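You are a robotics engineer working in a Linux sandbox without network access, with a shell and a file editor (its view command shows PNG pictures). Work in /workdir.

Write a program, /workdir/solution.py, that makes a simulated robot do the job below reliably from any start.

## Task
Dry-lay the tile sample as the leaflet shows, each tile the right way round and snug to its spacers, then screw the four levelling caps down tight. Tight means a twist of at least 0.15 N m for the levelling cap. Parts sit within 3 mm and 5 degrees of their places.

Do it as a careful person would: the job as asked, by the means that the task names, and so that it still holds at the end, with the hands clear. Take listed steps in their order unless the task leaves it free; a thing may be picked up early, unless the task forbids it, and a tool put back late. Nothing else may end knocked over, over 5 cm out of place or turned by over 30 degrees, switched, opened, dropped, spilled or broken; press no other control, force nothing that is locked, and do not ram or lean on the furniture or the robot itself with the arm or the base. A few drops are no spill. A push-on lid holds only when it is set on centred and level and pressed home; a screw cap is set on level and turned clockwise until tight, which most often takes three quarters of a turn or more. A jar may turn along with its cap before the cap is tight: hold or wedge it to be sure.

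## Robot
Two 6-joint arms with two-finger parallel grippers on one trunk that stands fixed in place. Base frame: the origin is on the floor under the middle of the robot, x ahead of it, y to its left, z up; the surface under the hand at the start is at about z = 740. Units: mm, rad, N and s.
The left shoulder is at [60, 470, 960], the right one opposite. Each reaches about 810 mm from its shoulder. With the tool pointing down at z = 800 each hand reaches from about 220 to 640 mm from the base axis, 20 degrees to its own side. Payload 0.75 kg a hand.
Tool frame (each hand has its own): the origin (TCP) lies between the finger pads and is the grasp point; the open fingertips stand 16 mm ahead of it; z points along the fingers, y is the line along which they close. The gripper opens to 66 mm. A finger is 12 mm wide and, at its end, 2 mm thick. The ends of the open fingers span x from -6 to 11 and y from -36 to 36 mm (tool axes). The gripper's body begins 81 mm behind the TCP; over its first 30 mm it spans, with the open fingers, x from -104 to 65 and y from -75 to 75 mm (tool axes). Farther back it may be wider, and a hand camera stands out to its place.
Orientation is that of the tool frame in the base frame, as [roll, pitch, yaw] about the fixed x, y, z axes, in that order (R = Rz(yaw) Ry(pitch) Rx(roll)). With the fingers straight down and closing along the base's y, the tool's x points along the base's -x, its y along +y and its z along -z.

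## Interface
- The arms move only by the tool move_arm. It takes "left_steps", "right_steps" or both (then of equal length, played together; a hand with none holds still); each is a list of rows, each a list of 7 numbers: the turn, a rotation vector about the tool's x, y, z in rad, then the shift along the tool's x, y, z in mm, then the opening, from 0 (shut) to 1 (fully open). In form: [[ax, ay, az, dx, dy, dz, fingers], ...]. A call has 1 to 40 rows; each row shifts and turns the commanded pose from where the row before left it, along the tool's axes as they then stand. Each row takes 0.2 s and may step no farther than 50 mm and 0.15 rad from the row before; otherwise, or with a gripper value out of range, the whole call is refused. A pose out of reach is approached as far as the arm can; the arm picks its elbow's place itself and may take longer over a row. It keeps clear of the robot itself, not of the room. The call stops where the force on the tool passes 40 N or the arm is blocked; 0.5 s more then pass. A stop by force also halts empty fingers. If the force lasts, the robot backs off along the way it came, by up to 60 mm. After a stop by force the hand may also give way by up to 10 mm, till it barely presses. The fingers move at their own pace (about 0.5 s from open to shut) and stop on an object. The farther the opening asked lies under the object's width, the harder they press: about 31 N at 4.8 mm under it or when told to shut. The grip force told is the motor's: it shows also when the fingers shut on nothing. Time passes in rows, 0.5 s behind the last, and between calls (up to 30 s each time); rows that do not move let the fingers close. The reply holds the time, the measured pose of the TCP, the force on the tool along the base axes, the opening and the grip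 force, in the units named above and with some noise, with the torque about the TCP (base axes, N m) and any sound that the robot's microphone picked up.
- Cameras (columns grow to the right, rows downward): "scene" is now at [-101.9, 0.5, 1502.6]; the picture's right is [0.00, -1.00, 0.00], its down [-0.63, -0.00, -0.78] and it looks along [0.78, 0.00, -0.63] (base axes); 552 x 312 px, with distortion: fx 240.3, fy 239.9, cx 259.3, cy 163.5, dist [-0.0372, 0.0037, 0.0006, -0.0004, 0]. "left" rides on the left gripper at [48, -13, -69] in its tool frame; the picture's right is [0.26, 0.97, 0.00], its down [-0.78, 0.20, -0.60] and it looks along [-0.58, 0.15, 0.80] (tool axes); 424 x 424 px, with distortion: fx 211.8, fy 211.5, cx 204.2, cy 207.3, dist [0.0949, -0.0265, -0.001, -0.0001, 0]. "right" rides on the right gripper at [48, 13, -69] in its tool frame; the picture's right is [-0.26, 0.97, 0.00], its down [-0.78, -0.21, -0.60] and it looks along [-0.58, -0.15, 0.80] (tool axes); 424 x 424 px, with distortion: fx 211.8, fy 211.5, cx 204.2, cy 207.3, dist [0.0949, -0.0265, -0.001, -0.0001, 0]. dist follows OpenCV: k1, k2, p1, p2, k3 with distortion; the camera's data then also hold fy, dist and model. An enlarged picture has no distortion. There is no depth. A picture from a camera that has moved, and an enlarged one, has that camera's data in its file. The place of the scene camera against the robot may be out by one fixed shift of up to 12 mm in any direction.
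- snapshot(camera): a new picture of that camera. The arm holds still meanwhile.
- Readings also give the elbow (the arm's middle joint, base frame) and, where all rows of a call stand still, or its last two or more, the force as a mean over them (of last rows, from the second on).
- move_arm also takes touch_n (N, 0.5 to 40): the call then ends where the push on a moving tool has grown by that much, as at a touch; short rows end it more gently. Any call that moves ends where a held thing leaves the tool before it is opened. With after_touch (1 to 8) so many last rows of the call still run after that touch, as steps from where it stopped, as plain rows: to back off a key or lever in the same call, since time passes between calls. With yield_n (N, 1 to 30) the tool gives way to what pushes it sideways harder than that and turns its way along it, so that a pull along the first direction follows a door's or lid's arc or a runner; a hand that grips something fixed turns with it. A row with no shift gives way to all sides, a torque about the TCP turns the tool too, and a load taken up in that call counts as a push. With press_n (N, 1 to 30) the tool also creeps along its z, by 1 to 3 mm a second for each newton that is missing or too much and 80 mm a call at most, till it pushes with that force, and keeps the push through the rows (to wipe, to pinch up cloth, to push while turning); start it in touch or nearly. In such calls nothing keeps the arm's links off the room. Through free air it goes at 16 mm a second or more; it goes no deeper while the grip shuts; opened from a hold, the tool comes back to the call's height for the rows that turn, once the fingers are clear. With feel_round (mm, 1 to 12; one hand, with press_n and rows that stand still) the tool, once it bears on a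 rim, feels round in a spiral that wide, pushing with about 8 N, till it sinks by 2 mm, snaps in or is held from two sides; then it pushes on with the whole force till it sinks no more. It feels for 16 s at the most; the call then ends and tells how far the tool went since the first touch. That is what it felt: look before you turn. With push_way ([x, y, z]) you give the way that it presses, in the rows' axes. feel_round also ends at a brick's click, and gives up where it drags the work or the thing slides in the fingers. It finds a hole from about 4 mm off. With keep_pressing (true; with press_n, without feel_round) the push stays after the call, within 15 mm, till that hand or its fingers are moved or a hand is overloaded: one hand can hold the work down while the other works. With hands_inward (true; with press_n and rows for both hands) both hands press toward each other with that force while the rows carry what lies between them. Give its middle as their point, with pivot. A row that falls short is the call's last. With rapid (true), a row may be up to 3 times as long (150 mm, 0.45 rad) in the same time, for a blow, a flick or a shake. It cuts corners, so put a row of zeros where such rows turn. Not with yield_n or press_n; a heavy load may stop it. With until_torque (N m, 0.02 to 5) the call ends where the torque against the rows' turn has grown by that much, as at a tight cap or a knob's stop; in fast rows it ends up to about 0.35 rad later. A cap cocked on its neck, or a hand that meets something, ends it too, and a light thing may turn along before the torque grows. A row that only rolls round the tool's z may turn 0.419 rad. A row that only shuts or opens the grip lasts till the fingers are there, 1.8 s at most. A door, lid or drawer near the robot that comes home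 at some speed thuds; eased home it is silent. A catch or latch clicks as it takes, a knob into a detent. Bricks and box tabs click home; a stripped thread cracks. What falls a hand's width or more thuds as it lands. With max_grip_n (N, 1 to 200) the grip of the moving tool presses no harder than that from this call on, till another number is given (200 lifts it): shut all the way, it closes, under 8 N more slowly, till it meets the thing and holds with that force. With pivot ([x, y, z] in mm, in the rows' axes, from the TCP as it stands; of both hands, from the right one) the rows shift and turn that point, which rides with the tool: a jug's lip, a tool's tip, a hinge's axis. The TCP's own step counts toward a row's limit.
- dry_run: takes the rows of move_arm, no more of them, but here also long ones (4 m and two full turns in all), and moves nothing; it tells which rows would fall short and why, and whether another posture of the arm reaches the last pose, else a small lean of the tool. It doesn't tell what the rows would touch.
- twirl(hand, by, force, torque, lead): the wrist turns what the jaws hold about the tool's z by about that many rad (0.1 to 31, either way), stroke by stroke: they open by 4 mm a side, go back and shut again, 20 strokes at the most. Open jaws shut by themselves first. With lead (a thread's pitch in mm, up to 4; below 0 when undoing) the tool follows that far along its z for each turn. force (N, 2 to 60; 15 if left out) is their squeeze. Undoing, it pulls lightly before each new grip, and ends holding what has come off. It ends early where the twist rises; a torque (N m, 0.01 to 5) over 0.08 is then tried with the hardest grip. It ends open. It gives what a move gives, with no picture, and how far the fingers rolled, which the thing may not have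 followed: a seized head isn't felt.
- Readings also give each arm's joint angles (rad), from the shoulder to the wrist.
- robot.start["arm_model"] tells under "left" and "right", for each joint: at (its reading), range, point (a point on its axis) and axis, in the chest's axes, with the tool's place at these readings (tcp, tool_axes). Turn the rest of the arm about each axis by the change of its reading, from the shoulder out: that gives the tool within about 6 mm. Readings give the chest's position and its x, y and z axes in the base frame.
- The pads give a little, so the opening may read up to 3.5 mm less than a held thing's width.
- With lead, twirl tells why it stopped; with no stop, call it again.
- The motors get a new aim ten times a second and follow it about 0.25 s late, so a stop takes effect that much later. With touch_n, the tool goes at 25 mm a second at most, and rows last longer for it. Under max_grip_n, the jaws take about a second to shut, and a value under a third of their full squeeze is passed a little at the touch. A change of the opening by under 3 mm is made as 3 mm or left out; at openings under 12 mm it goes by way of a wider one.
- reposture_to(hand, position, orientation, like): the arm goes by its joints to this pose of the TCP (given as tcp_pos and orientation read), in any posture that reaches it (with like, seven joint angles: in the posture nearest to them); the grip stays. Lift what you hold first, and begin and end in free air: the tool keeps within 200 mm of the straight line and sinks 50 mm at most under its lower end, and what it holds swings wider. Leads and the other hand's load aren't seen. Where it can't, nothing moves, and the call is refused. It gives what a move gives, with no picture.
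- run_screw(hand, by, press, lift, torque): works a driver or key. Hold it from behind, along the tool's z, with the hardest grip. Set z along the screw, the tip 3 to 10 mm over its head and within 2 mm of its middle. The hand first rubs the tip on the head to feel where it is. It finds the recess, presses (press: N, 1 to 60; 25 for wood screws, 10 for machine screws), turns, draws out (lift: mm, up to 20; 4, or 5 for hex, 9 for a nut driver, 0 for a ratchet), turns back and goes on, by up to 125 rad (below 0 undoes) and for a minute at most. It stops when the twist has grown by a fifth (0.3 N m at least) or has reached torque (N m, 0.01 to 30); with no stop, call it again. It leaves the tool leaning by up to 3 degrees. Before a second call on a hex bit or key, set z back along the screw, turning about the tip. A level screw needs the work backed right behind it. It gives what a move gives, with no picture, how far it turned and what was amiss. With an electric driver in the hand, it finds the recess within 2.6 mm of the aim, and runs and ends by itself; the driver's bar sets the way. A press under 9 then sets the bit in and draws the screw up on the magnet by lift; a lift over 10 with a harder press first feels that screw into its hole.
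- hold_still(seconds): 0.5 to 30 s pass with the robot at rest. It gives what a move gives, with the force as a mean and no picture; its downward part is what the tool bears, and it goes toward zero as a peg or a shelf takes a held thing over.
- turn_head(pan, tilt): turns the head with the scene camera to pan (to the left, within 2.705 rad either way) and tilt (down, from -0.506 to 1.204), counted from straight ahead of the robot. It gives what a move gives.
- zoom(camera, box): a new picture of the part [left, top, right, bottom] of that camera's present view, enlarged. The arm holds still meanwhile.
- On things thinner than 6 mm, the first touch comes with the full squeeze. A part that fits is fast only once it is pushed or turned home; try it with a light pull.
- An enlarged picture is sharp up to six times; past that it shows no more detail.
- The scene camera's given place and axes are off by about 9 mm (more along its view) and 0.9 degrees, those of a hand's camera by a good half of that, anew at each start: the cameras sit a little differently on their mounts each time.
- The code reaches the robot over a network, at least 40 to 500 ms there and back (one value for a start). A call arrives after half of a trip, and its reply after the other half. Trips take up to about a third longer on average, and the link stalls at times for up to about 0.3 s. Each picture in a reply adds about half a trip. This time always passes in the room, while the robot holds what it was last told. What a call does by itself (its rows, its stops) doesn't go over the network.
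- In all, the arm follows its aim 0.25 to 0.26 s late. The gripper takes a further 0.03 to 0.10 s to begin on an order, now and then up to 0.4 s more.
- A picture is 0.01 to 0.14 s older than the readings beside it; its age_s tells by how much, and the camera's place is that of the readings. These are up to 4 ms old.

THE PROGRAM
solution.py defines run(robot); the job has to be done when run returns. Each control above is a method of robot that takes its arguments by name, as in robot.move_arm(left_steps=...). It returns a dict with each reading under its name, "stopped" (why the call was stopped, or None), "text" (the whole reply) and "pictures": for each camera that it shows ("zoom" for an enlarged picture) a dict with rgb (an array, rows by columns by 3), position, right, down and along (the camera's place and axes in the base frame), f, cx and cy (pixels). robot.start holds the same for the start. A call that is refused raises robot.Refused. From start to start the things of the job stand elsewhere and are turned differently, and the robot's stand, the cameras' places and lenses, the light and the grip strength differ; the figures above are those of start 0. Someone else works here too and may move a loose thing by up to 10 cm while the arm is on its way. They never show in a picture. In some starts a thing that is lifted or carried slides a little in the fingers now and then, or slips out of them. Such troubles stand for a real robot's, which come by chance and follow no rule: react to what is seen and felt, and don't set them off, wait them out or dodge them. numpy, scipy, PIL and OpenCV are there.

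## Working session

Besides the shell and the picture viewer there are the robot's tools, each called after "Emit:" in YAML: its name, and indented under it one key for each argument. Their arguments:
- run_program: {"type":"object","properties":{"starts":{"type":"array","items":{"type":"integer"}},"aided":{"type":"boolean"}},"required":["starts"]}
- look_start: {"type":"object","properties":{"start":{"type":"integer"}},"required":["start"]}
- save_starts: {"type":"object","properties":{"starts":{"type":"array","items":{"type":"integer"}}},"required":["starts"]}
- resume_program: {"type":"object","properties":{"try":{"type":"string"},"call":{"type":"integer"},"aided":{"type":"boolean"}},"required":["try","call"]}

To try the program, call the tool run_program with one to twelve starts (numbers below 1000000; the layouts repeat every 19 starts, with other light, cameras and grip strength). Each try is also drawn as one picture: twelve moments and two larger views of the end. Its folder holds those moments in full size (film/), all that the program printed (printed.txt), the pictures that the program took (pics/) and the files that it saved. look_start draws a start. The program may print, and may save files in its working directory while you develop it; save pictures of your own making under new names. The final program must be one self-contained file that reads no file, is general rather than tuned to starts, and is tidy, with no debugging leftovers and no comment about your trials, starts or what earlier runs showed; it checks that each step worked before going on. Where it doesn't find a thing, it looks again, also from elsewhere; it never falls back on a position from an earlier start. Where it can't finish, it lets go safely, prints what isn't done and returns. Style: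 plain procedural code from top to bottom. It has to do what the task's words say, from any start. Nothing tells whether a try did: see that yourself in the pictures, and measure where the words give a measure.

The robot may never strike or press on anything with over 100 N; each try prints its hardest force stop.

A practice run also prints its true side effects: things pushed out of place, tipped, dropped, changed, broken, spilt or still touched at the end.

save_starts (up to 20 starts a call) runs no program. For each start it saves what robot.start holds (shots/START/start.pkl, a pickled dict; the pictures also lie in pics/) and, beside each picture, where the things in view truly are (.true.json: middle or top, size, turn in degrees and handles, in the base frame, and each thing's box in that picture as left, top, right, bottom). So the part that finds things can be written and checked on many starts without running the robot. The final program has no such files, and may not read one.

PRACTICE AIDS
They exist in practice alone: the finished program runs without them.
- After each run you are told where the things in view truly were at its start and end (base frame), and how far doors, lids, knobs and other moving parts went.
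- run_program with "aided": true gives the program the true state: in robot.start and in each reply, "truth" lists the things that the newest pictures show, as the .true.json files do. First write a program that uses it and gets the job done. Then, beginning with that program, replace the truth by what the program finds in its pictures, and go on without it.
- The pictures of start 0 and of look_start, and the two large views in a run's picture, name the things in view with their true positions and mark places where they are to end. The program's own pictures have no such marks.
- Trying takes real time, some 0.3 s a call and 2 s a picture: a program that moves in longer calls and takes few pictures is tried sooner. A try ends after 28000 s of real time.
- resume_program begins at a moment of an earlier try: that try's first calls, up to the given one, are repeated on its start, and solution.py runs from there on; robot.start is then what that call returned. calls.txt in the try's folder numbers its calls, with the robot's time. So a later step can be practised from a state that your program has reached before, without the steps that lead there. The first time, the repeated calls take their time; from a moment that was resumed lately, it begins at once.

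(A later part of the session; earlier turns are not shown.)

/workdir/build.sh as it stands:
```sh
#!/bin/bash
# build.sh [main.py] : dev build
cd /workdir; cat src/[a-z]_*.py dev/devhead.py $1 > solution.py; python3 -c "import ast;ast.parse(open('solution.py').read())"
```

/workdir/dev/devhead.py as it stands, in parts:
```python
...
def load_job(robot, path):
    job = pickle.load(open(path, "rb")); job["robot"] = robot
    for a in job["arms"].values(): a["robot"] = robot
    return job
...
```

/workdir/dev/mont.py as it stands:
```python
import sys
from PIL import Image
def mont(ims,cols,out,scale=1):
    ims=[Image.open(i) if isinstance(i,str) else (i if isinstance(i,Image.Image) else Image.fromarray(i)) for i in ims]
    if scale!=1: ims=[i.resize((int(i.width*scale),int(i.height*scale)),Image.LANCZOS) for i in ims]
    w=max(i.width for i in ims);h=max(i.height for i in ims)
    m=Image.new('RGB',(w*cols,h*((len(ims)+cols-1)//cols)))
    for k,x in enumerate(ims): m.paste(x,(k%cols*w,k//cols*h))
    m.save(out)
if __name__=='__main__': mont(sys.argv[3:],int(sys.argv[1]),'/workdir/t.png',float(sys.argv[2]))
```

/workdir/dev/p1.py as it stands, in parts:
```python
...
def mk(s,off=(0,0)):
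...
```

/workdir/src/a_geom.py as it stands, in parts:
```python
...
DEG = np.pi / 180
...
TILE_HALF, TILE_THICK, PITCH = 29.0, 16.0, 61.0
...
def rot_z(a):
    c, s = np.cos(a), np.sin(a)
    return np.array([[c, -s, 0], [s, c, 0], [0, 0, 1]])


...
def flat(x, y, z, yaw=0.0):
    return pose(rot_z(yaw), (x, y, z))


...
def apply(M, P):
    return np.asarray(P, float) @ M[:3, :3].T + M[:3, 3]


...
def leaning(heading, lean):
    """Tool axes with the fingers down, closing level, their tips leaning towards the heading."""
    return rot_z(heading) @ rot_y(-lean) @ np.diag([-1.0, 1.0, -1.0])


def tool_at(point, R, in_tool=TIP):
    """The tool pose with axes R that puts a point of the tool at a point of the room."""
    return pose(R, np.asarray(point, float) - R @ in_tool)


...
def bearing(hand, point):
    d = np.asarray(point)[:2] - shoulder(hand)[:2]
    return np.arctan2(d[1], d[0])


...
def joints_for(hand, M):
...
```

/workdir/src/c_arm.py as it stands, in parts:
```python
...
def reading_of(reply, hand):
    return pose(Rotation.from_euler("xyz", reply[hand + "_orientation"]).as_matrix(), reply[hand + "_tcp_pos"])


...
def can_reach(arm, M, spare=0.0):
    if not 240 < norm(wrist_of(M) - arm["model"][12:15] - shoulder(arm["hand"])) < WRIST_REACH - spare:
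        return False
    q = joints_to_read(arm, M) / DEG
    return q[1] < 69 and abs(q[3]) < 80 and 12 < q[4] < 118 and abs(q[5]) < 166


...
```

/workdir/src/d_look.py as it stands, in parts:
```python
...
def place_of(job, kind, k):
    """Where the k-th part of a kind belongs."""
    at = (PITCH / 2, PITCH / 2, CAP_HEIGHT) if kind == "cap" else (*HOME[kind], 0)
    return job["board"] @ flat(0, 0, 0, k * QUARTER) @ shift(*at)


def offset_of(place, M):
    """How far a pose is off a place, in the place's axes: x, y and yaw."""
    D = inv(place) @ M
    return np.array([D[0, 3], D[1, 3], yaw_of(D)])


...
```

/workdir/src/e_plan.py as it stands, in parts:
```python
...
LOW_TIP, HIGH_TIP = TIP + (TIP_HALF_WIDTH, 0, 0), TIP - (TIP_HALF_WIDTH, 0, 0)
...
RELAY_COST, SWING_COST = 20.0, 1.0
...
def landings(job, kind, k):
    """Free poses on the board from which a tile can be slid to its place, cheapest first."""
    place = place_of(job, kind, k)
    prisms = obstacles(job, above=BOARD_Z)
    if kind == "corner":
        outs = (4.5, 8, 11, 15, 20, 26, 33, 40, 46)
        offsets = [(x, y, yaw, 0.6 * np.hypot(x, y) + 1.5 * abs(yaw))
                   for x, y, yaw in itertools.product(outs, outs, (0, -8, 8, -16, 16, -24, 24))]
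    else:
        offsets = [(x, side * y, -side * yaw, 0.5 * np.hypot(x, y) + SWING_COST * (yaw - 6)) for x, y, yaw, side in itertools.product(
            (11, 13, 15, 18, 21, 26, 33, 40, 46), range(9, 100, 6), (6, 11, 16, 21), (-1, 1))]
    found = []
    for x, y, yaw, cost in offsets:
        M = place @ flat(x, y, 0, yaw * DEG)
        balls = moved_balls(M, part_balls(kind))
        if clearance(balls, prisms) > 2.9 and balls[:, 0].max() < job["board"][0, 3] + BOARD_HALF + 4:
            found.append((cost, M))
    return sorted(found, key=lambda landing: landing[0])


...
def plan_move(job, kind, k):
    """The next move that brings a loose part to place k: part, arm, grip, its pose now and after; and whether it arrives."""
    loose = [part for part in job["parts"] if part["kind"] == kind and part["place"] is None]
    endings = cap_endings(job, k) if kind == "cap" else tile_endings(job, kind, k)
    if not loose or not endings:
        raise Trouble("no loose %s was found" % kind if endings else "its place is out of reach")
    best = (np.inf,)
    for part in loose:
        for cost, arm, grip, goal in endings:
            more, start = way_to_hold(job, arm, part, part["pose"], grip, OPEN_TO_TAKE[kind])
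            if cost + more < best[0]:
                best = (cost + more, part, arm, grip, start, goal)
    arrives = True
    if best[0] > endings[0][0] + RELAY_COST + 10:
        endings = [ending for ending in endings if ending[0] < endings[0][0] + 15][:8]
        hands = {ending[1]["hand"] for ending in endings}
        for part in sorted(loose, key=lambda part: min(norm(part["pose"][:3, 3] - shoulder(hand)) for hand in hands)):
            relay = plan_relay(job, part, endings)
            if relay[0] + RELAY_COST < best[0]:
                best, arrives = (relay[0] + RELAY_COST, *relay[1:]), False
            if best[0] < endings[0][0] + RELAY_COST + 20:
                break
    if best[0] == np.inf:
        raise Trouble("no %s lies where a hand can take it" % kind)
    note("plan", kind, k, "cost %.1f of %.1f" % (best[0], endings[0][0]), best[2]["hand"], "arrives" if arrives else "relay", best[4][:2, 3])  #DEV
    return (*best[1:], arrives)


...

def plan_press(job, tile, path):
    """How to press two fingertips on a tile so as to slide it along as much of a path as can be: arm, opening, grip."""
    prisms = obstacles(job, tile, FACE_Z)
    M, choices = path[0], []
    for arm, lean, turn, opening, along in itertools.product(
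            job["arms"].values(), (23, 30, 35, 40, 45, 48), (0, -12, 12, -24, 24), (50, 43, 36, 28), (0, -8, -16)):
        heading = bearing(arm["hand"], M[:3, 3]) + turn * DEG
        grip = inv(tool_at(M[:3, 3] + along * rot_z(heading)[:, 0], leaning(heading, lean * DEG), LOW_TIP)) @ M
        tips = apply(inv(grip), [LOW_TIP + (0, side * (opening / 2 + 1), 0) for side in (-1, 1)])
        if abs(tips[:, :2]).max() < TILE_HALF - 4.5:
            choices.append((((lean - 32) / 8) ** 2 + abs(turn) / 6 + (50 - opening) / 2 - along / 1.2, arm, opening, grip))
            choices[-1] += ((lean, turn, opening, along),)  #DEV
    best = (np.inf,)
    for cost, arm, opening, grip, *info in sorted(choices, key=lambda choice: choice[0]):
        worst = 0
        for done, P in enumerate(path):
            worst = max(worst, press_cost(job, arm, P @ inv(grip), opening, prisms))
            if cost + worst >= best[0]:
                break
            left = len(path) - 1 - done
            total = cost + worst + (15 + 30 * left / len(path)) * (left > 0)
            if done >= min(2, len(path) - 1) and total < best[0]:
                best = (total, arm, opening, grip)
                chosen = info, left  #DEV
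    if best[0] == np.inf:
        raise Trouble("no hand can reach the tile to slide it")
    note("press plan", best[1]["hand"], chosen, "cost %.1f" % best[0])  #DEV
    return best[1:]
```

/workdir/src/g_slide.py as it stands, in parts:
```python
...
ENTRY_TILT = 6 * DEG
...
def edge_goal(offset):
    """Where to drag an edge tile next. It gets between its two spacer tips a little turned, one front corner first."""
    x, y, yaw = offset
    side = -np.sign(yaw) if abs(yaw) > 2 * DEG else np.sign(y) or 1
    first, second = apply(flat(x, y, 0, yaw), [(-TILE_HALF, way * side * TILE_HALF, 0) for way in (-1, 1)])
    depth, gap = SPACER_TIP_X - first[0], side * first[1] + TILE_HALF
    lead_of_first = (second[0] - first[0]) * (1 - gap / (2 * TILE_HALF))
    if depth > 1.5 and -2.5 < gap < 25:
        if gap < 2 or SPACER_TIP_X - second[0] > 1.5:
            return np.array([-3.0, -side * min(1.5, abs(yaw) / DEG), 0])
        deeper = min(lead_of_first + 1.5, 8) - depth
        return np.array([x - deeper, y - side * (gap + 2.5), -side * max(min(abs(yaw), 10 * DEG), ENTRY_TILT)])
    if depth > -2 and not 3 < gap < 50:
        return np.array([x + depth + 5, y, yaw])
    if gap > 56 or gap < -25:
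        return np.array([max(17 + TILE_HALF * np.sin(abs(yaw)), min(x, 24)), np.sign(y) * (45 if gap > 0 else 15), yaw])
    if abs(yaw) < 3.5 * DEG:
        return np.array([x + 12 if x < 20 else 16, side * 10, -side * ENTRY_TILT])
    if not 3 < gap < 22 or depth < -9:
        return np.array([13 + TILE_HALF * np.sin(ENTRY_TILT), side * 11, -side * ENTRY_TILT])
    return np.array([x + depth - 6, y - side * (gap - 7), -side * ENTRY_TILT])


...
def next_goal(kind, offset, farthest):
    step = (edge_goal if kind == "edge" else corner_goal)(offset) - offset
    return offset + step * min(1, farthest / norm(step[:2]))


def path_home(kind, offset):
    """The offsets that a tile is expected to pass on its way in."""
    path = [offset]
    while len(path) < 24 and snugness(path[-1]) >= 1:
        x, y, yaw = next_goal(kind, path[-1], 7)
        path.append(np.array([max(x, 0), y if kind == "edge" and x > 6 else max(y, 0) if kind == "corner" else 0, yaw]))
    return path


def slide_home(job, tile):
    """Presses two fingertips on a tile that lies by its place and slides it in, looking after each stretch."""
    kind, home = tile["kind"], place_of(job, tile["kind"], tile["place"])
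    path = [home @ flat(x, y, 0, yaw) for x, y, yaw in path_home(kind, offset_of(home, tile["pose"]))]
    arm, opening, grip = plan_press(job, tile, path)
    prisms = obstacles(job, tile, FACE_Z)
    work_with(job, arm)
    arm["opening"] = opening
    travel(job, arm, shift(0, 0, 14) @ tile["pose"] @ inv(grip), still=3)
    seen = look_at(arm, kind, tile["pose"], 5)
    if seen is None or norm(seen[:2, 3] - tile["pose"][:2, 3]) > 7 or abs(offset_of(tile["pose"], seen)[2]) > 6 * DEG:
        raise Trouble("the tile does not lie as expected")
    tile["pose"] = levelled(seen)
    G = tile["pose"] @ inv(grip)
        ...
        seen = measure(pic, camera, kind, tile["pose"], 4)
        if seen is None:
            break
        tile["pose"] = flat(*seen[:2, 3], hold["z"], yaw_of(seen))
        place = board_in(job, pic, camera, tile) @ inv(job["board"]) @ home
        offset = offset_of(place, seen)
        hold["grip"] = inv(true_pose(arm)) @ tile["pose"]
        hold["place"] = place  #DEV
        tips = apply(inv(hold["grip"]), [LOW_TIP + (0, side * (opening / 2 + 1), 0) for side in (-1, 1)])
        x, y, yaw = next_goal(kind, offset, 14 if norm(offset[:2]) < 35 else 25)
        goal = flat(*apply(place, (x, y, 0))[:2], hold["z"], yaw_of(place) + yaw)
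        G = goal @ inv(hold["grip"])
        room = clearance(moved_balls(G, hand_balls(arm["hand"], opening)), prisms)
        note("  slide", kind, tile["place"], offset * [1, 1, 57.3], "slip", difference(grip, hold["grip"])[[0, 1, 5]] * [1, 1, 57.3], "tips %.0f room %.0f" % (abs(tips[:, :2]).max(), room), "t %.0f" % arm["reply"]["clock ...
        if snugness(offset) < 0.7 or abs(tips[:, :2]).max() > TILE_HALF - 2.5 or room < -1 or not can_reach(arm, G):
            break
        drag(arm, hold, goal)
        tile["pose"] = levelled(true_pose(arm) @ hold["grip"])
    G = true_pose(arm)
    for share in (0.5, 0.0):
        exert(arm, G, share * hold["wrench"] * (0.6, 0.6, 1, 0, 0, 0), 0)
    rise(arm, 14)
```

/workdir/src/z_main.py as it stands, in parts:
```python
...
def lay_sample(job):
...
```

```bash
cd /workdir && python3 - <<'EOF'
def sub(path, old, new, count=1):
    s=open(path).read()
    assert s.count(old)>=1, (path, old)
    open(path,'w').write(s.replace(old,new,count))
s=open('src/e_plan.py').read()
a=s.index('    for arm, lean, turn, opening, along in itertools.product(\n'); b=s.index('    best = (np.inf,)\n    for cost, arm, opening, grip, *info')
s=s[:a]+'''    for arm, lean, turn, opening, along, aside in itertools.product(
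            job["arms"].values(), (23, 30, 35, 40, 45, 48), (0, -12, 12, -24, 24), (56, 50, 43, 36, 28), (0, -8, -16), (0, -6, 6, -12, 12)):
        heading = bearing(arm["hand"], M[:3, 3]) + turn * DEG
        grip = inv(tool_at(M[:3, 3] + rot_z(heading) @ (along, aside, 0), leaning(heading, lean * DEG), LOW_TIP)) @ M
        if rim_margin(grip, opening) > 4.5:
            cost = ((lean - 32) / 8) ** 2 + abs(turn) / 6 + abs(50 - opening) / 2 + np.hypot(along, aside) / 1.5
            choices.append((cost, arm, opening, grip))
            choices[-1] += ((lean, turn, opening, along, aside),)  #DEV
'''+s[b:]
s=s.replace('def plan_press(','''def rim_margin(grip, opening):
    """How far the pressing fingertips are inside the tile's rim."""
    return TILE_HALF - abs(apply(inv(grip), [LOW_TIP + (0, side * (opening / 2 + 1), 0) for side in (-1, 1)])[:, :2]).max()


def plan_press(''')
open('src/e_plan.py','w').write(s)
s=open('src/g_slide.py').read()
a=s.index('def path_home'); b=s.index('def slide_home')
s=s[:a]+'''def path_home(kind, offset):
    """The offsets that a tile is expected to pass on its way in."""
    path = [offset]
    while len(path) < 24 and norm(path[-1][:2]) > 9:
        path.append(next_goal(kind, path[-1], 6))
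    return path + [path[-1] * (0.7, 0, 0.7), np.zeros(3)]


'''+s[b:]
s=s.replace('''        tips = apply(inv(hold["grip"]), [LOW_TIP + (0, side * (opening / 2 + 1), 0) for side in (-1, 1)])
''','''        margin = rim_margin(hold["grip"], opening)
''').replace('(abs(tips[:, :2]).max(), room)','(margin, room)').replace('"tips %.0f room','"rim %.0f room').replace('abs(tips[:, :2]).max() > TILE_HALF - 2.5','margin < 2.5')
open('src/g_slide.py','w').write(s)
EOF
cat > dev/p2.py <<'EOF'
import sys; sys.argv=['x','0','0']
exec(open('dev/p1.py').read())
job=mk(0); kind='edge'; k=0; P=place_of(job,kind,k)
for a in job['arms'].values(): a['model'][12:14]=(-8,0)
for off in ((18,87,-6),(19,60,-6),(18,45,-11),(18,39,-16),(18,33,-9),(17,27,-8),(17,21,-7),(16,12,-6),(8,3,-6)):
    off=np.array(off)*[1,1,DEG]; t0=time.time()
    path=path_home(kind,off); tile=dict(kind=kind,place=k,pose=P@flat(off[0],off[1],0,off[2]))
    print(*[p*[1,1,57.3] for p in path])
    try: plan_press(job,tile,[P@flat(x,y,0,w) for x,y,w in path])
    except Trouble as e: print(e)
    print("   t",time.time()-t0)
EOF
python3 dev/p2.py | cut -c1-250
```

```text
[18. 87. -6.] [18. 81. -6.] [19. 75. -6.] [19. 69. -6.] [19. 63. -6.] [19. 57. -6.] [20. 51. -6.] [19. 45. -6.] [19. 39. -6.] [18. 33. -6.] [18. 27. -6.] [17. 21. -6.] [16. 15. -6.] [13. 11. -6.] [ 9.  6. -6.] [ 7.  0. -6.] [ 5.  0. -4.] [0. 0. 0.]
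     press plan left ([(40, 0, 50, 0, 0)], 12) cost 40.7
   t 1.1272237300872803
[19. 60. -6.] [19. 54. -6.] [20. 48. -6.] [19. 42. -6.] [19. 36. -6.] [18. 30. -6.] [17. 24. -6.] [17. 18. -6.] [13. 13. -6.] [10.  8. -6.] [ 9.  2. -6.] [ 6.  0. -4.] [0. 0. 0.]
     press plan left ([(45, -12, 50, 0, 0)], 10) cost 47.2
   t 0.681260347366333
[ 18.  45. -11.] [ 18.  39. -10.] [17. 33. -9.] [17. 27. -8.] [17. 21. -7.] [16. 15. -7.] [13. 10. -6.] [ 9.  6. -6.] [ 7. -0. -6.] [ 5. -0. -4.] [0. 0. 0.]
     press plan left ([(48, -24, 50, 0, 6)], 8) cost 57.5
   t 0.4268198013305664
[ 18.  39. -16.] [ 18.  33. -14.] [ 17.  27. -12.] [ 17.  21. -10.] [16. 15. -7.] [13. 10. -7.] [ 9.  6. -6.] [ 8. -0. -6.] [ 5. -0. -4.] [0. 0. 0.]
     press plan left ([(48, -24, 28, 0, 0)], 7) cost 63.2
   t 0.3951570987701416
[18. 33. -9.] [17. 27. -8.] [17. 21. -7.] [16. 15. -7.] [13. 10. -6.] [ 9.  6. -6.] [ 7. -0. -6.] [ 5. -0. -4.] [0. 0. 0.]
     press plan left ([(48, -24, 36, -8, 6)], 6) cost 65.3
   t 0.3370072841644287
[17. 27. -8.] [17. 21. -7.] [16. 15. -7.] [13. 10. -6.] [ 9.  6. -6.] [ 7. -0. -6.] [ 5. -0. -4.] [0. 0. 0.]
     press plan left ([(40, 12, 43, 0, 0)], 1) cost 56.3
   t 0.34548425674438477
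[17. 21. -7.] [16. 15. -6.] [13. 10. -6.] [ 9.  6. -6.] [ 7. -0. -6.] [ 5. -0. -4.] [0. 0. 0.]
     press plan left ([(40, 0, 50, -8, -6)], 3) cost 45.1
   t 0.3340792655944824
[16. 12. -6.] [12.  8. -6.] [ 7.  4. -6.] [ 5.  0. -4.] [0. 0. 0.]
     press plan left ([(40, 0, 50, 0, 0)], 0) cost 23.4
   t 0.32151103019714355
[ 8.  3. -6.] [ 6.  0. -4.] [0. 0. 0.]
     press plan left ([(48, -12, 50, 0, 0)], 0) cost 15.0
   t 0.3202033042907715
```

```bash
cd /workdir && python3 dev/mont.py 2 1 runs/004_start0/pics/005_zoom.png runs/004_start0/pics/006_zoom.png runs/004_start0/pics/008_zoom.png runs/004_start0/pics/011_zoom.png runs/004_start0/pics/013_zoom.png runs/020_start0/pics/120_left.png
```

```text
(no output)
```

View /workdir/t.png

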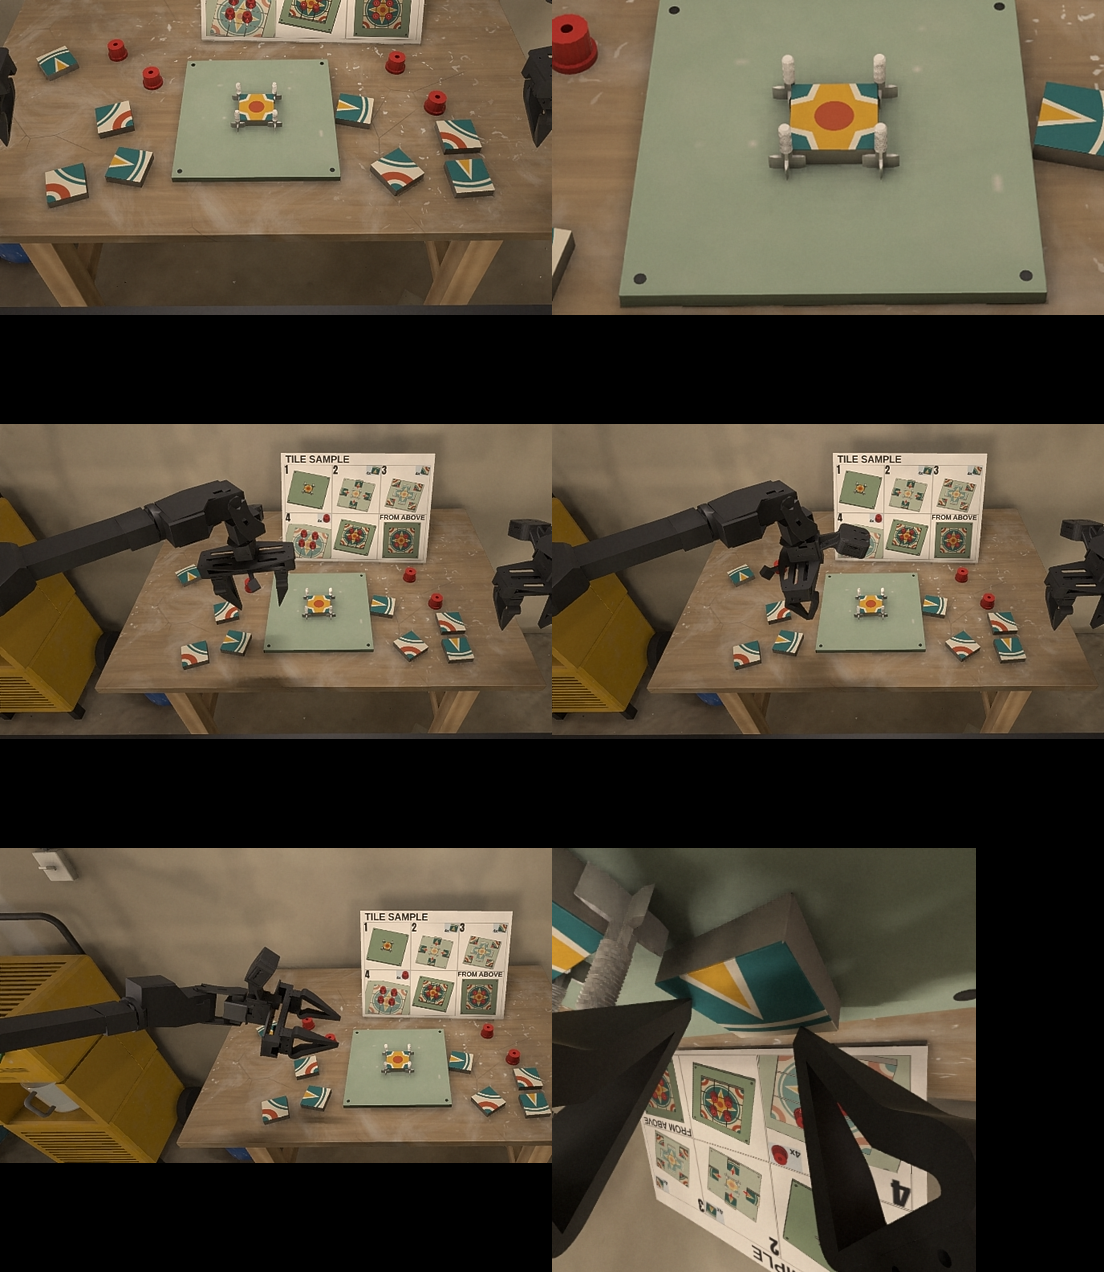

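```bash
cd /workdir && sed -i 's/total = cost + worst + (15 + 30 \* left \/ len(path)) \* (left > 0)/total = cost + worst + (15 + 7 * left) * (left > 0)/; s/(56, 50, 43, 36, 28), (0, -8, -16), (0, -6, 6, -12, 12))/(56, 50, 43, 36, 28, 20), (0, -8, -16), (0, -6, 6, -12, 12))/; s/(23, 30, 35, 40, 45, 48), (0, -12, 12, -24, 24)/(23, 30, 35, 40, 45, 48), (0, -10, 10, -20, 20, -30, 30)/' src/e_plan.py && python3 dev/p2.py | cut -c1-250
```

```text
[18. 87. -6.] [18. 81. -6.] [19. 75. -6.] [19. 69. -6.] [19. 63. -6.] [19. 57. -6.] [20. 51. -6.] [19. 45. -6.] [19. 39. -6.] [18. 33. -6.] [18. 27. -6.] [17. 21. -6.] [16. 15. -6.] [13. 11. -6.] [ 9.  6. -6.] [ 7.  0. -6.] [ 5.  0. -4.] [0. 0. 0.]
     press plan left ([(48, -30, 36, -8, 12)], 4) cost 81.7
   t 2.469141960144043
[19. 60. -6.] [19. 54. -6.] [20. 48. -6.] [19. 42. -6.] [19. 36. -6.] [18. 30. -6.] [17. 24. -6.] [17. 18. -6.] [13. 13. -6.] [10.  8. -6.] [ 9.  2. -6.] [ 6.  0. -4.] [0. 0. 0.]
     press plan left ([(48, -30, 20, -8, 12)], 2) cost 78.6
   t 1.4353461265563965
[ 18.  45. -11.] [ 18.  39. -10.] [17. 33. -9.] [17. 27. -8.] [17. 21. -7.] [16. 15. -7.] [13. 10. -6.] [ 9.  6. -6.] [ 7. -0. -6.] [ 5. -0. -4.] [0. 0. 0.]
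     press plan left ([(48, -30, 20, -8, 12)], 3) cost 81.8
   t 0.9529800415039062
[ 18.  39. -16.] [ 18.  33. -14.] [ 17.  27. -12.] [ 17.  21. -10.] [16. 15. -7.] [13. 10. -7.] [ 9.  6. -6.] [ 8. -0. -6.] [ 5. -0. -4.] [0. 0. 0.]
     press plan left ([(40, -10, 20, 0, 12)], 0) cost 50.0
   t 0.797522783279419
[18. 33. -9.] [17. 27. -8.] [17. 21. -7.] [16. 15. -7.] [13. 10. -6.] [ 9.  6. -6.] [ 7. -0. -6.] [ 5. -0. -4.] [0. 0. 0.]
     press plan left ([(48, -20, 20, -8, 12)], 4) cost 83.6
   t 0.7350990772247314
[17. 27. -8.] [17. 21. -7.] [16. 15. -7.] [13. 10. -6.] [ 9.  6. -6.] [ 7. -0. -6.] [ 5. -0. -4.] [0. 0. 0.]
     press plan left ([(35, 10, 43, -16, -6)], 3) cost 67.9
   t 0.6369595527648926
[17. 21. -7.] [16. 15. -6.] [13. 10. -6.] [ 9.  6. -6.] [ 7. -0. -6.] [ 5. -0. -4.] [0. 0. 0.]
     press plan left ([(40, 0, 20, 0, 12)], 0) cost 47.4
   t 0.6349995136260986
[16. 12. -6.] [12.  8. -6.] [ 7.  4. -6.] [ 5.  0. -4.] [0. 0. 0.]
     press plan left ([(40, 0, 50, 0, 0)], 0) cost 23.4
   t 0.5304694175720215
[ 8.  3. -6.] [ 6.  0. -4.] [0. 0. 0.]
     press plan left ([(48, -10, 50, 0, 0)], 0) cost 14.3
   t 0.5373001098632812
```

```bash
cd /workdir && python3 - <<'EOF'
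def sub(path, old, new, count=1):
    s=open(path).read()
    assert s.count(old)>=1, (path, old)
    open(path,'w').write(s.replace(old,new,count))
sub('src/g_slide.py','''    if not 3 < gap < 22 or depth < -9:
        return np.array([13 + TILE_HALF * np.sin(ENTRY_TILT), side * 11, -side * ENTRY_TILT])''','''    if not 3 < gap < 15 or depth < -9:
        return np.array([16, side * 10, -side * ENTRY_TILT])''')
s=open('src/g_slide.py').read()
a=s.index('def path_home'); b=s.index('def slide_home')
s=s[:a]+'''def lies_aside(kind, offset):
    return kind == "edge" and abs(offset[1]) > 15


def path_ahead(kind, offset):
    """The offsets that a tile is to pass under one press: till it is in front of its place, or from there till it is in."""
    path, aside = [offset], lies_aside(kind, offset)
    while len(path) < 24 and (lies_aside(kind, path[-1] * 1.3) if aside else norm(path[-1][:2]) > 9):
        path.append(next_goal(kind, path[-1], 6))
    return path if aside else path + [path[-1] * (0.7, 0, 0.7), np.zeros(3)]


'''+s[b:]
s=s.replace('''    path = [home @ flat(x, y, 0, yaw) for x, y, yaw in path_home(kind, offset_of(home, tile["pose"]))]
    arm, opening, grip = plan_press(job, tile, path)
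''','''    path = path_ahead(kind, offset_of(home, tile["pose"]))
    arm, opening, grip = plan_press(job, tile, [home @ flat(x, y, 0, yaw) for x, y, yaw in path])
''')
s=s.replace('''or not can_reach(arm, G):
            break
''','''or not can_reach(arm, G):
            break
        if opening < 40 and lies_aside(kind, path[0]) and not lies_aside(kind, offset):
            break
''')
open('src/g_slide.py','w').write(s)
sub('src/e_plan.py','0.5 * np.hypot(x, y) + SWING_COST','0.35 * np.hypot(x, y) + 6 * (y > 12) + SWING_COST')
sub('dev/p1.py','path_home','path_ahead'); sub('dev/p2.py','path_home','path_ahead')
EOF
python3 dev/p2.py | cut -c1-250 | grep -v "   t "
cat > dev/r1.py <<'EOF'
TRACE, STOP_AT = True, "corner"
def run(robot):
    job = load_job(robot, "/workdir/runs/020_start0/cal.pkl")
    job.update(attempts=collections.Counter(), passed=set(), tight=set())
    lay_sample(job)
EOF
./build.sh dev/r1.py; sed -n 43,47p runs/020_start0/calls.txt; grep -n "saved" runs/020_start0/printed.txt
```

```text
[18. 87. -6.] [18. 81. -6.] [19. 75. -6.] [19. 69. -6.] [19. 63. -6.] [19. 57. -6.] [20. 51. -6.] [19. 45. -6.] [19. 39. -6.] [18. 33. -6.] [18. 27. -6.] [17. 21. -6.] [16. 15. -6.] [16. 10. -6.]
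     press plan left ([(48, -30, 28, -8, 6)], 0) cost 39.7
[19. 60. -6.] [19. 54. -6.] [20. 48. -6.] [19. 42. -6.] [19. 36. -6.] [18. 30. -6.] [17. 24. -6.] [17. 18. -6.] [16. 12. -6.] [16. 10. -6.]
     press plan left ([(48, -20, 20, -8, 12)], 0) cost 41.7
[ 18.  45. -11.] [ 18.  39. -10.] [17. 33. -9.] [17. 27. -8.] [17. 21. -8.] [16. 15. -7.] [16. 10. -6.]
     press plan left ([(48, -30, 36, -8, 12)], 0) cost 38.1
[ 18.  39. -16.] [ 18.  33. -14.] [ 17.  27. -12.] [ 17.  21. -10.] [16. 15. -8.] [16. 10. -6.]
     press plan left ([(48, -30, 28, -8, 12)], 0) cost 41.4
[18. 33. -9.] [17. 27. -8.] [17. 21. -7.] [16. 15. -7.] [16. 10. -6.]
     press plan left ([(48, -30, 28, -8, 6)], 0) cost 39.8
[17. 27. -8.] [17. 21. -7.] [16. 15. -7.] [16. 10. -6.]
     press plan left ([(35, 10, 43, -16, -6)], 0) cost 34.2
[17. 21. -7.] [16. 15. -6.] [16. 10. -6.]
     press plan left ([(48, 0, 50, -8, -6)], 0) cost 16.2
[16. 12. -6.] [16. 10. -6.] [11.  7. -6.] [ 9.  1. -6.] [ 6.  0. -4.] [0. 0. 0.]
     press plan left ([(40, 0, 50, 0, 0)], 0) cost 23.4
[ 8.  3. -6.] [ 6.  0. -4.] [0. 0. 0.]
     press plan left ([(48, -10, 50, 0, 0)], 0) cost 14.3
43 117.5 s move_arm
44 117.8 s snapshot
45 123.2 s move_arm
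46 132.3 s move_arm
47 132.7 s snapshot
44:saved cal at clock 123.2
58:saved down0 at clock 161.0
220:saved down1 at clock 371.3
247:saved down3 at clock 433.5
```

Emit:
resume_program:
  try: "020_start0"
  call: 45
  aided: true

```text
start 0: the program ran to its end; ended at 487 s after 182 calls; force stops 2, the hardest at 40 N; side effects: none; picture: runs/022_start0/film.png
truly, at the start (base frame, mm): edge tile middle [435.0, 218.0, 748.0], turned 168.0 degrees; corner tile middle [401.0, 310.0, 748.0], turned 108.0 degrees; edge tile middle [408.0, -304.0, 748.0], turned 94.0 degrees; corner tile middle [421.0, -198.0, 748.0], turned 124.0 degrees; edge tile middle [672.0, 394.0, 748.0], turned -53.0 degrees; corner tile middle [533.0, 260.0, 748.0], turned -163.0 degrees; edge tile middle [546.0, -146.0, 748.0], turned 166.0 degrees; corner tile middle [488.0, -306.0, 748.0], turned 93.0 degrees; levelling cap middle [700.0, 286.0, 754.0], turned -130.0 degrees; levelling cap middle [625.0, 209.0, 754.0], turned 114.0 degrees; levelling cap middle [558.0, -285.0, 754.0], turned 114.0 degrees; levelling cap middle [657.0, -233.0, 754.0], turned -34.0 degrees
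truly, at the end (base frame, mm): edge tile middle [609.0, 85.0, 760.0], turned -100.0 degrees; corner tile middle [401.0, 310.0, 748.0], turned 108.0 degrees; edge tile middle [408.0, -304.0, 748.0], turned 94.0 degrees; corner tile middle [421.0, -198.0, 748.0], turned 124.0 degrees; edge tile middle [672.0, 394.0, 748.0], turned -53.0 degrees; corner tile middle [533.0, 260.0, 748.0], turned -163.0 degrees; edge tile middle [546.0, -146.0, 748.0], turned 166.0 degrees; corner tile middle [488.0, -306.0, 748.0], turned 93.0 degrees; levelling cap middle [700.0, 286.0, 754.0], turned -130.0 degrees; levelling cap middle [625.0, 209.0, 754.0], turned 114.0 degrees; levelling cap middle [558.0, -285.0, 754.0], turned 114.0 degrees; levelling cap middle [657.0, -233.0, 754.0], turned -34.0 degrees
59  756.  ] -151.5 0.59
  cand corner [ 370.02 -317.95  756.  ] 140.4 0.55
  cand corner [690.45 384.03 756.  ] -20.5 0.49
survey EEEEKKKKCCCC min share 1.00 e0(10.1 71.0 -8.8)
saved cycle8 at clock 416.4
WORK ('edge', 0) 9
press plan left ([(48, -20, 20, -8, 12)], 0) cost 41.5
  travel left [607.13  91.36 785.72] miss [ 2.62 -0.19  5.19] rows 23
  measure edge share 1.00 [-0.69  0.42  0.49 -0.17 -0.1  -0.  ]
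  settled 2 [ 0.47  0.58 -0.66] [-0.43 -0.05  0.22]
  measure edge share 1.00 [-0.18  0.16  0.74 -0.14 -0.1   0.12]
  board 51 [-0.98  1.79  1.6  -0.39 -0.02 -0.2 ] [0.39 0.28 0.16]
  slide edge 0 [10.11 70.2  -8.46] slip [ 0.13 -0.92  0.14] rim 7 room 56 t 438 [18.95 70.2  -8.46]
     at [27.55 98.79 -5.91] pull 3.0 fr 5.3 F [-5.43  0.66 14.8 ] M -0
  measure edge share 0.13 [ -5.62  -3.3   -1.22   0.74  -2.06 -12.74]
  go left [625.   121.58 770.54] miss [-0.06 -1.27  3.78]
  travel left [305.6 470.  945. ] miss [0.06 1.57 0.13] rows 24
  park lag [-0.25 -0.73 -0.12  0.02  0.05  0.59]
  head board share 0.92 [-0.01  0.    0.01  0.    0.01 -0.01]
  cand corner [625.36  93.37 768.  ] -41.9 0.48
  cand corner [ 523.64 -179.58  756.  ] -151.6 0.58
  cand corner [ 369.88 -317.12  756.  ] 139.9 0.54
  cand corner [690.44 384.02 756.  ] -20.5 0.49
survey EEEEKKKKCCCC min share 1.00 e0(9.8 69.6 -9.3)
saved cycle9 at clock 450.4
WORK ('edge', 0) 10
press plan left ([(48, -20, 20, -8, 12)], 0) cost 41.4
  travel left [606.8   89.91 785.72] miss [ 1.45 -0.43  1.71] rows 23
  measure edge share 1.00 [-0.83  0.5   0.45 -0.13 -0.02 -0.19]
  settled 0 [ 0.75  0.17 -3.84] [-0.13 -0.12 -0.1 ]
  measure edge share 0.97 [-0.45  0.86  0.75 -0.2  -0.01  0.12]
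  board 60 [-0.6   2.04  1.46 -0.35  0.11 -0.24] [0.22 0.24 0.15]
  slide edge 0 [ 9.05 69.39 -9.08] slip [-0.32  2.47  0.89] rim 10 room 53 t 469 [19.21 69.39 -9.08]
     at [24.61 97.87 -6.33] pull 3.0 fr 5.3 F [-1.92 -0.53 13.5 ] M -0
  measure edge share 0.17 [ -7.55  -5.56  -0.61   0.66  -1.98 -15.41]
  go left [622.24 117.19 770.83] miss [-0.96  0.17  0.11]
  travel left [305.6 470.  945. ] miss [-0.22  0.13 -0.42] rows 24
  park lag [-0.24 -0.74 -0.18  0.08  0.04  0.29]
  head board share 0.92 [-0.01  0.    0.01  0.    0.01 -0.01]
  cand corner [624.67  86.77 768.  ] -44.6 0.44
  cand corner [ 522.81 -179.32  756.  ] -152.2 0.57
  cand corner [ 369.99 -317.63  756.  ] 140.2 0.55
  cand corner [690.43 384.05 756.  ] -20.5 0.49
survey EEEEKKKKCCCC min share 1.00 e0(8.7 65.8 -10.5)
saved cycle10 at clock 481.7
```

```bash
cd /workdir && grep -v "cand\|head board\|park lag" runs/022_start0/printed.txt | cut -c1-170 | head -70
```

```text
survey EEEEKKKKCCCC min share 1.00
saved cycle0 at clock 123.2
WORK ('edge', 0) 1
plan edge 0 cost 43.3 of 41.0 left arrives [422.97 209.33]
  travel left [422.35 206.4  791.  ] miss [ 3.35 -0.39 -0.73] rows 26
  measure edge share 1.00 [ 0.31 -0.24 -0.37 -0.04 -0.07 -0.01]
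  go left [422.05 206.15 763.63] miss [ 0.96 -0.48  0.37]
  settled 0 [ 0.96 -0.48  0.37] [-0.03 -0.01 -0.03]
  go left [422.05 206.15 745.63] miss [1.38 0.24 0.17]
  settled 0 [1.38 0.24 0.17] [ 0.24 -0.11  0.03]
  go left [421.17 205.8  763.46] miss [ 4.32 -1.49  3.34]
  travel left [603.72  96.41 772.  ] miss [ 1.63 -2.92  5.31] rows 30
  measure edge share 1.00 [-1.27 -0.33 -0.05 -0.07  0.18 -0.15]
  settled 1 [ 0.5  -0.29  0.74] [ 0.19  0.11 -0.22]
  settled 0 [-1.4   0.34 -2.11] [ 0.09  0.12 -0.39]
  go left [607.32  95.51 784.21] miss [ 0.17  0.79 -0.7 ]
saved down_edge0_1 at clock 161.8
press plan left ([(48, -20, 20, -8, 12)], 0) cost 42.1
  travel left [609.2  107.13 785.72] miss [-2.32  1.04 -5.51] rows 17
  measure edge share 1.00 [-0.94 -0.2   0.82 -0.21 -0.05  0.47]
  settled 1 [ 1.13 -0.7   0.67] [-0.29 -0.35  0.37]
  measure edge share 1.01 [-0.25  0.75  0.29 -0.15  0.    0.04]
  board 45 [-1.35  1.96  1.36 -0.38 -0.1  -0.19] [0.8  0.33 0.18]
  slide edge 0 [12.31 85.6  -5.29] slip [2.41 3.49 0.36] rim 11 room 63 t 174 [17.55 85.6  -5.29]
     at [ 29.78 107.71  -2.65] pull -0.5 fr 5.3 F [-4.12 -1.53 18.8 ] M 0
  measure edge share 0.94 [-18.14 -20.25   1.29  -0.59  -0.78   0.1 ]
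  board 21 [-0.41  0.79  0.09 -0.12 -0.35  0.  ] [1.12 0.76 0.91]
  slide edge 0 [10.09 89.25 -2.74] slip [-15.61 -16.86   0.45] rim -9 room 89 t 176 [16.35 89.25 -2.74]
  go left [622.34 133.51 775.79] miss [ 0.21  0.48 -1.14]
  travel left [305.6 470.  945. ] miss [2.94 1.65 3.  ] rows 24
survey EEEEKKKKCCCC min share 1.00 e0(11.7 82.5 -7.1)
saved cycle1 at clock 187.3
WORK ('edge', 0) 2
press plan left ([(48, -20, 20, -8, 12)], 0) cost 41.7
  travel left [608.53 102.97 785.72] miss [ 6.08 -4.07 12.82] rows 23
  measure edge share 0.99 [-0.39  0.04  0.66 -0.13 -0.13  0.32]
  settled 1 [1.18 0.04 1.07] [-0.02 -0.06  0.16]
  measure edge share 1.00 [-0.41  0.81  0.56 -0.15 -0.12 -0.17]
  board 41 [-1.28  1.91  1.46 -0.34 -0.18 -0.06] [0.86 0.35 0.2 ]
  slide edge 0 [12.16 81.65 -6.84] slip [-0.52 -0.23 -0.06] rim 7 room 64 t 207 [18.25 81.65 -6.84]
stopped left stopped in row 2 (left hand): the force on the tool passed its limit at 40 N (the readings are from after the stop); the commanded pose is now the measured o
edge 0: the left arm was stopped: stopped in row 2 (left hand): the force on the tool passed its limit at 40 N (the readings are from after the stop); the commanded pose 
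  go left [623.85 134.54 791.92] miss [-3.4   0.28 -9.53]
  travel left [305.6 470.  945. ] miss [1.79 1.44 0.55] rows 22
survey EEEEKKKKCCCC min share 1.00 e0(11.5 81.7 -7.1)
saved cycle2 at clock 219.4
WORK ('edge', 0) 3
press plan left ([(48, -20, 20, -8, 12)], 0) cost 41.8
  travel left [608.36 102.12 785.72] miss [ 4.08 -2.32 10.98] rows 23
  measure edge share 1.00 [-0.15 -0.07  0.52 -0.12 -0.14  0.14]
  settled 1 [0.03 0.49 0.41] [-0.13 -0.19 -0.19]
  measure edge share 1.00 [-0.74  0.67  0.55 -0.15 -0.07 -0.4 ]
  board 41 [-1.12  1.79  1.43 -0.49 -0.19 -0.1 ] [0.81 0.35 0.2 ]
  slide edge 0 [11.65 80.72 -7.25] slip [-1.6  -1.34 -0.22] rim 6 room 65 t 240 [18.43 80.72 -7.25]
     at [ 27.08 110.58  -4.63] pull 3.0 fr 5.3 F [-1.34  0.81 14.  ] M 0
  measure edge share 0.14 [-3.85 -2.16 -0.8   0.72 -1.39 -9.41]
  go left [624.73 133.63 770.69] miss [ 1.76 -1.98  5.46]
  settled 1 [ 2.3 -0.7  2.1] [ 0.19 -0.73 -0.04]
  travel left [305.6 470.  945. ] miss [1.83 0.89 2.72] rows 24
survey EEEEKKKKCCCC min share 1.00 e0(11.4 80.6 -7.4)
saved cycle3 at clock 253.7
WORK ('edge', 0) 4
press plan left ([(48, -20, 20, -8, 12)], 0) cost 41.7
  travel left [608.3  100.99 785.72] miss [ 1.31 -2.36  5.84] rows 23
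  measure edge share 1.00 [-0.95  0.51  0.61 -0.17 -0.03 -0.15]
  settled 1 [ 0.75  0.88 -0.7 ] [ 0.09 -0.37  0.02]
  measure edge share 0.97 [-0.45  1.06  0.78 -0.16  0.04  0.09]
  board 48 [-1.03  1.88  1.47 -0.4  -0.12 -0.13] [0.57 0.3  0.17]
  slide edge 0 [11.08 80.59 -7.34] slip [0.41 2.72 0.67] rim 10 room 61 t 274 [18.47 80.59 -7.34]
     at [ 28.18 112.64  -4.86] pull 3.0 fr 5.3 F [-2.14 -0.15 13.3 ] M 0
```

```bash
cd /workdir && cat > dev/lg.py <<'EOF'
import sys,glob,pickle
exec("".join(open(f).read() for f in sorted(glob.glob('src/[a-h]_*.py'))))
np.set_printoptions(precision=2, suppress=True, linewidth=220)
run,t0,t1=sys.argv[1],float(sys.argv[2]),float(sys.argv[3])
L=pickle.load(open(glob.glob(f'runs/{run}*/log.pkl')[0],'rb'))
for hand,aim,r in L:
    if t0<=r['clock']<=t1:
        q=joints_for(hand,reading_of(r,hand)); c=joints_for(hand,aim)
        print("%.1f"%r['clock'],hand[0],"q",q/DEG,"lead",(c-q)/DEG,"tip",apply(reading_of(r,hand),LOW_TIP).round(1),"F",r[hand+'_force'],r['stopped'] and 'STOP' or '')
EOF
python3 dev/lg.py 022 166 178; python3 dev/lg.py 022 236 243; ls runs/022_start0/pics | grep png | head -20 | tr '\n' ' '
```

```text
169.4 l q [ 26.39  52.7   68.74  54.63  27.2  -77.15] lead [-0.38  0.14  0.14  0.38 -0.43 -0.91] tip [616.2 108.9 783. ] F [-4.2, 1.4, 2.9] 
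171.3 l q [ 26.38  53.36  69.44  55.57  27.11 -78.47] lead [-0.37  0.25  0.44  0.07 -0.42 -0.29] tip [611.6 110.6 771.9] F [-2.2, -0.2, 2.4] 
173.0 l q [ 26.53  54.17  69.35  57.11  26.15 -79.59] lead [ 0.12  0.1  -0.05  0.89 -0.56 -1.5 ] tip [612.4 109.5 765.6] F [-8.0, 4.8, 4.1] 
174.4 l q [ 26.82  54.19  69.34  56.59  26.32 -79.38] lead [-0.1   2.52  2.13 -1.33  0.04 -0.46] tip [609.8 107.2 764.7] F [0.9, 0.1, 19.0] 
176.2 l q [ 24.84  54.5   68.51  54.28  25.5  -77.41] lead [-0.3   2.28  1.55 -0.42 -0.36 -1.43] tip [627.4 128.9 764.7] F [-4.3, 0.9, 18.8] 
177.9 l q [ 24.58  54.62  68.46  52.98  25.17 -76.11] lead [-0.59  1.03  0.88  0.13 -0.11 -1.24] tip [629.5 133.5 762.6] F [-2.9, 1.1, 2.4] 
236.4 l q [ 26.86  54.08  68.08  54.76  27.15 -77.32] lead [-0.   -0.53 -1.07  0.75  0.11 -0.91] tip [612.7 104.6 771.7] F [-8.3, 4.0, 3.8] 
238.1 l q [ 26.73  55.06  67.82  56.68  26.72 -79.22] lead [-0.37 -0.19 -0.52  0.93 -0.07 -1.38] tip [614.  104.9 764.6] F [-6.9, 3.8, 7.2] 
239.6 l q [ 26.49  55.01  67.86  56.69  27.21 -79.91] lead [-0.15  2.58  1.35 -1.26  0.16  0.06] tip [613.8 106.6 764.6] F [-5.0, 0.9, 24.0] 
241.3 l q [ 23.91  56.59  67.26  54.81  26.59 -79.01] lead [ 0.21  1.01  0.58 -0.26 -0.17 -0.74] tip [629.2 136.1 748.8] F [-0.7, 1.4, 14.0] 
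242.9 l q [ 23.92  56.56  67.35  55.13  26.44 -79.22] lead [-0.92  1.14 -0.02 -0.85  0.06 -0.12] tip [629.3 136.  748.9] F [-5.0, 0.9, 16.0] 
068_zoom.png 069_zoom.png 070_zoom.png 073_left.png 080_left.png 088_left.png 092_left.png 094_left.png 103_zoom.png 104_zoom.png 105_zoom.png 108_left.png 112_left.png 120_zoom.png 121_zoom.png 122_zoom.png 125_left.png 130_left.png 132_left.png 141_zoom.png 
```

```bash
cd /workdir && python3 dev/mont.py 3 1 runs/022_start0/pics/088_left.png runs/022_start0/pics/092_left.png runs/022_start0/pics/094_left.png runs/022_start0/pics/125_left.png runs/022_start0/pics/130_left.png runs/022_start0/pics/132_left.png; python3 dev/lg.py 022 203 211; grep -c . runs/022_start0/calls.txt
```

```text
204.2 l q [ 26.74  53.8   68.88  56.19  26.95 -78.98] lead [ 0.08 -0.47 -1.6  -0.56  0.08  0.68] tip [611.5 105.8 771.3] F [-9.2, 3.8, 3.6] 
205.9 l q [ 26.75  54.66  68.65  57.45  26.22 -80.24] lead [ 0.13 -0.03 -0.77  0.04 -0.04 -0.3 ] tip [613.  106.  764.9] F [-6.2, 3.2, 8.0] 
207.3 l q [ 26.69  54.61  68.7   57.43  26.33 -80.67] lead [ 0.22  2.5   1.57 -1.56  0.29 -0.03] tip [612.9 106.5 765. ] F [1.3, -0.1, 23.5] 
209.5 l q [ 24.31  56.11  68.21  55.11  25.42 -79.61] lead [ 0.05  1.02  0.71 -0.14 -0.09 -0.71] tip [627.6 135.  749.2] F [-2.5, 1.4, 0.4] STOP
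211.0 l q [ 24.28  56.04  68.28  54.63  25.03 -78.89] lead [ 0.04  0.06 -0.07  0.48  0.38 -0.72] tip [628.7 136.6 749.2] F [-0.2, 0.7, 0.5] 
227
```

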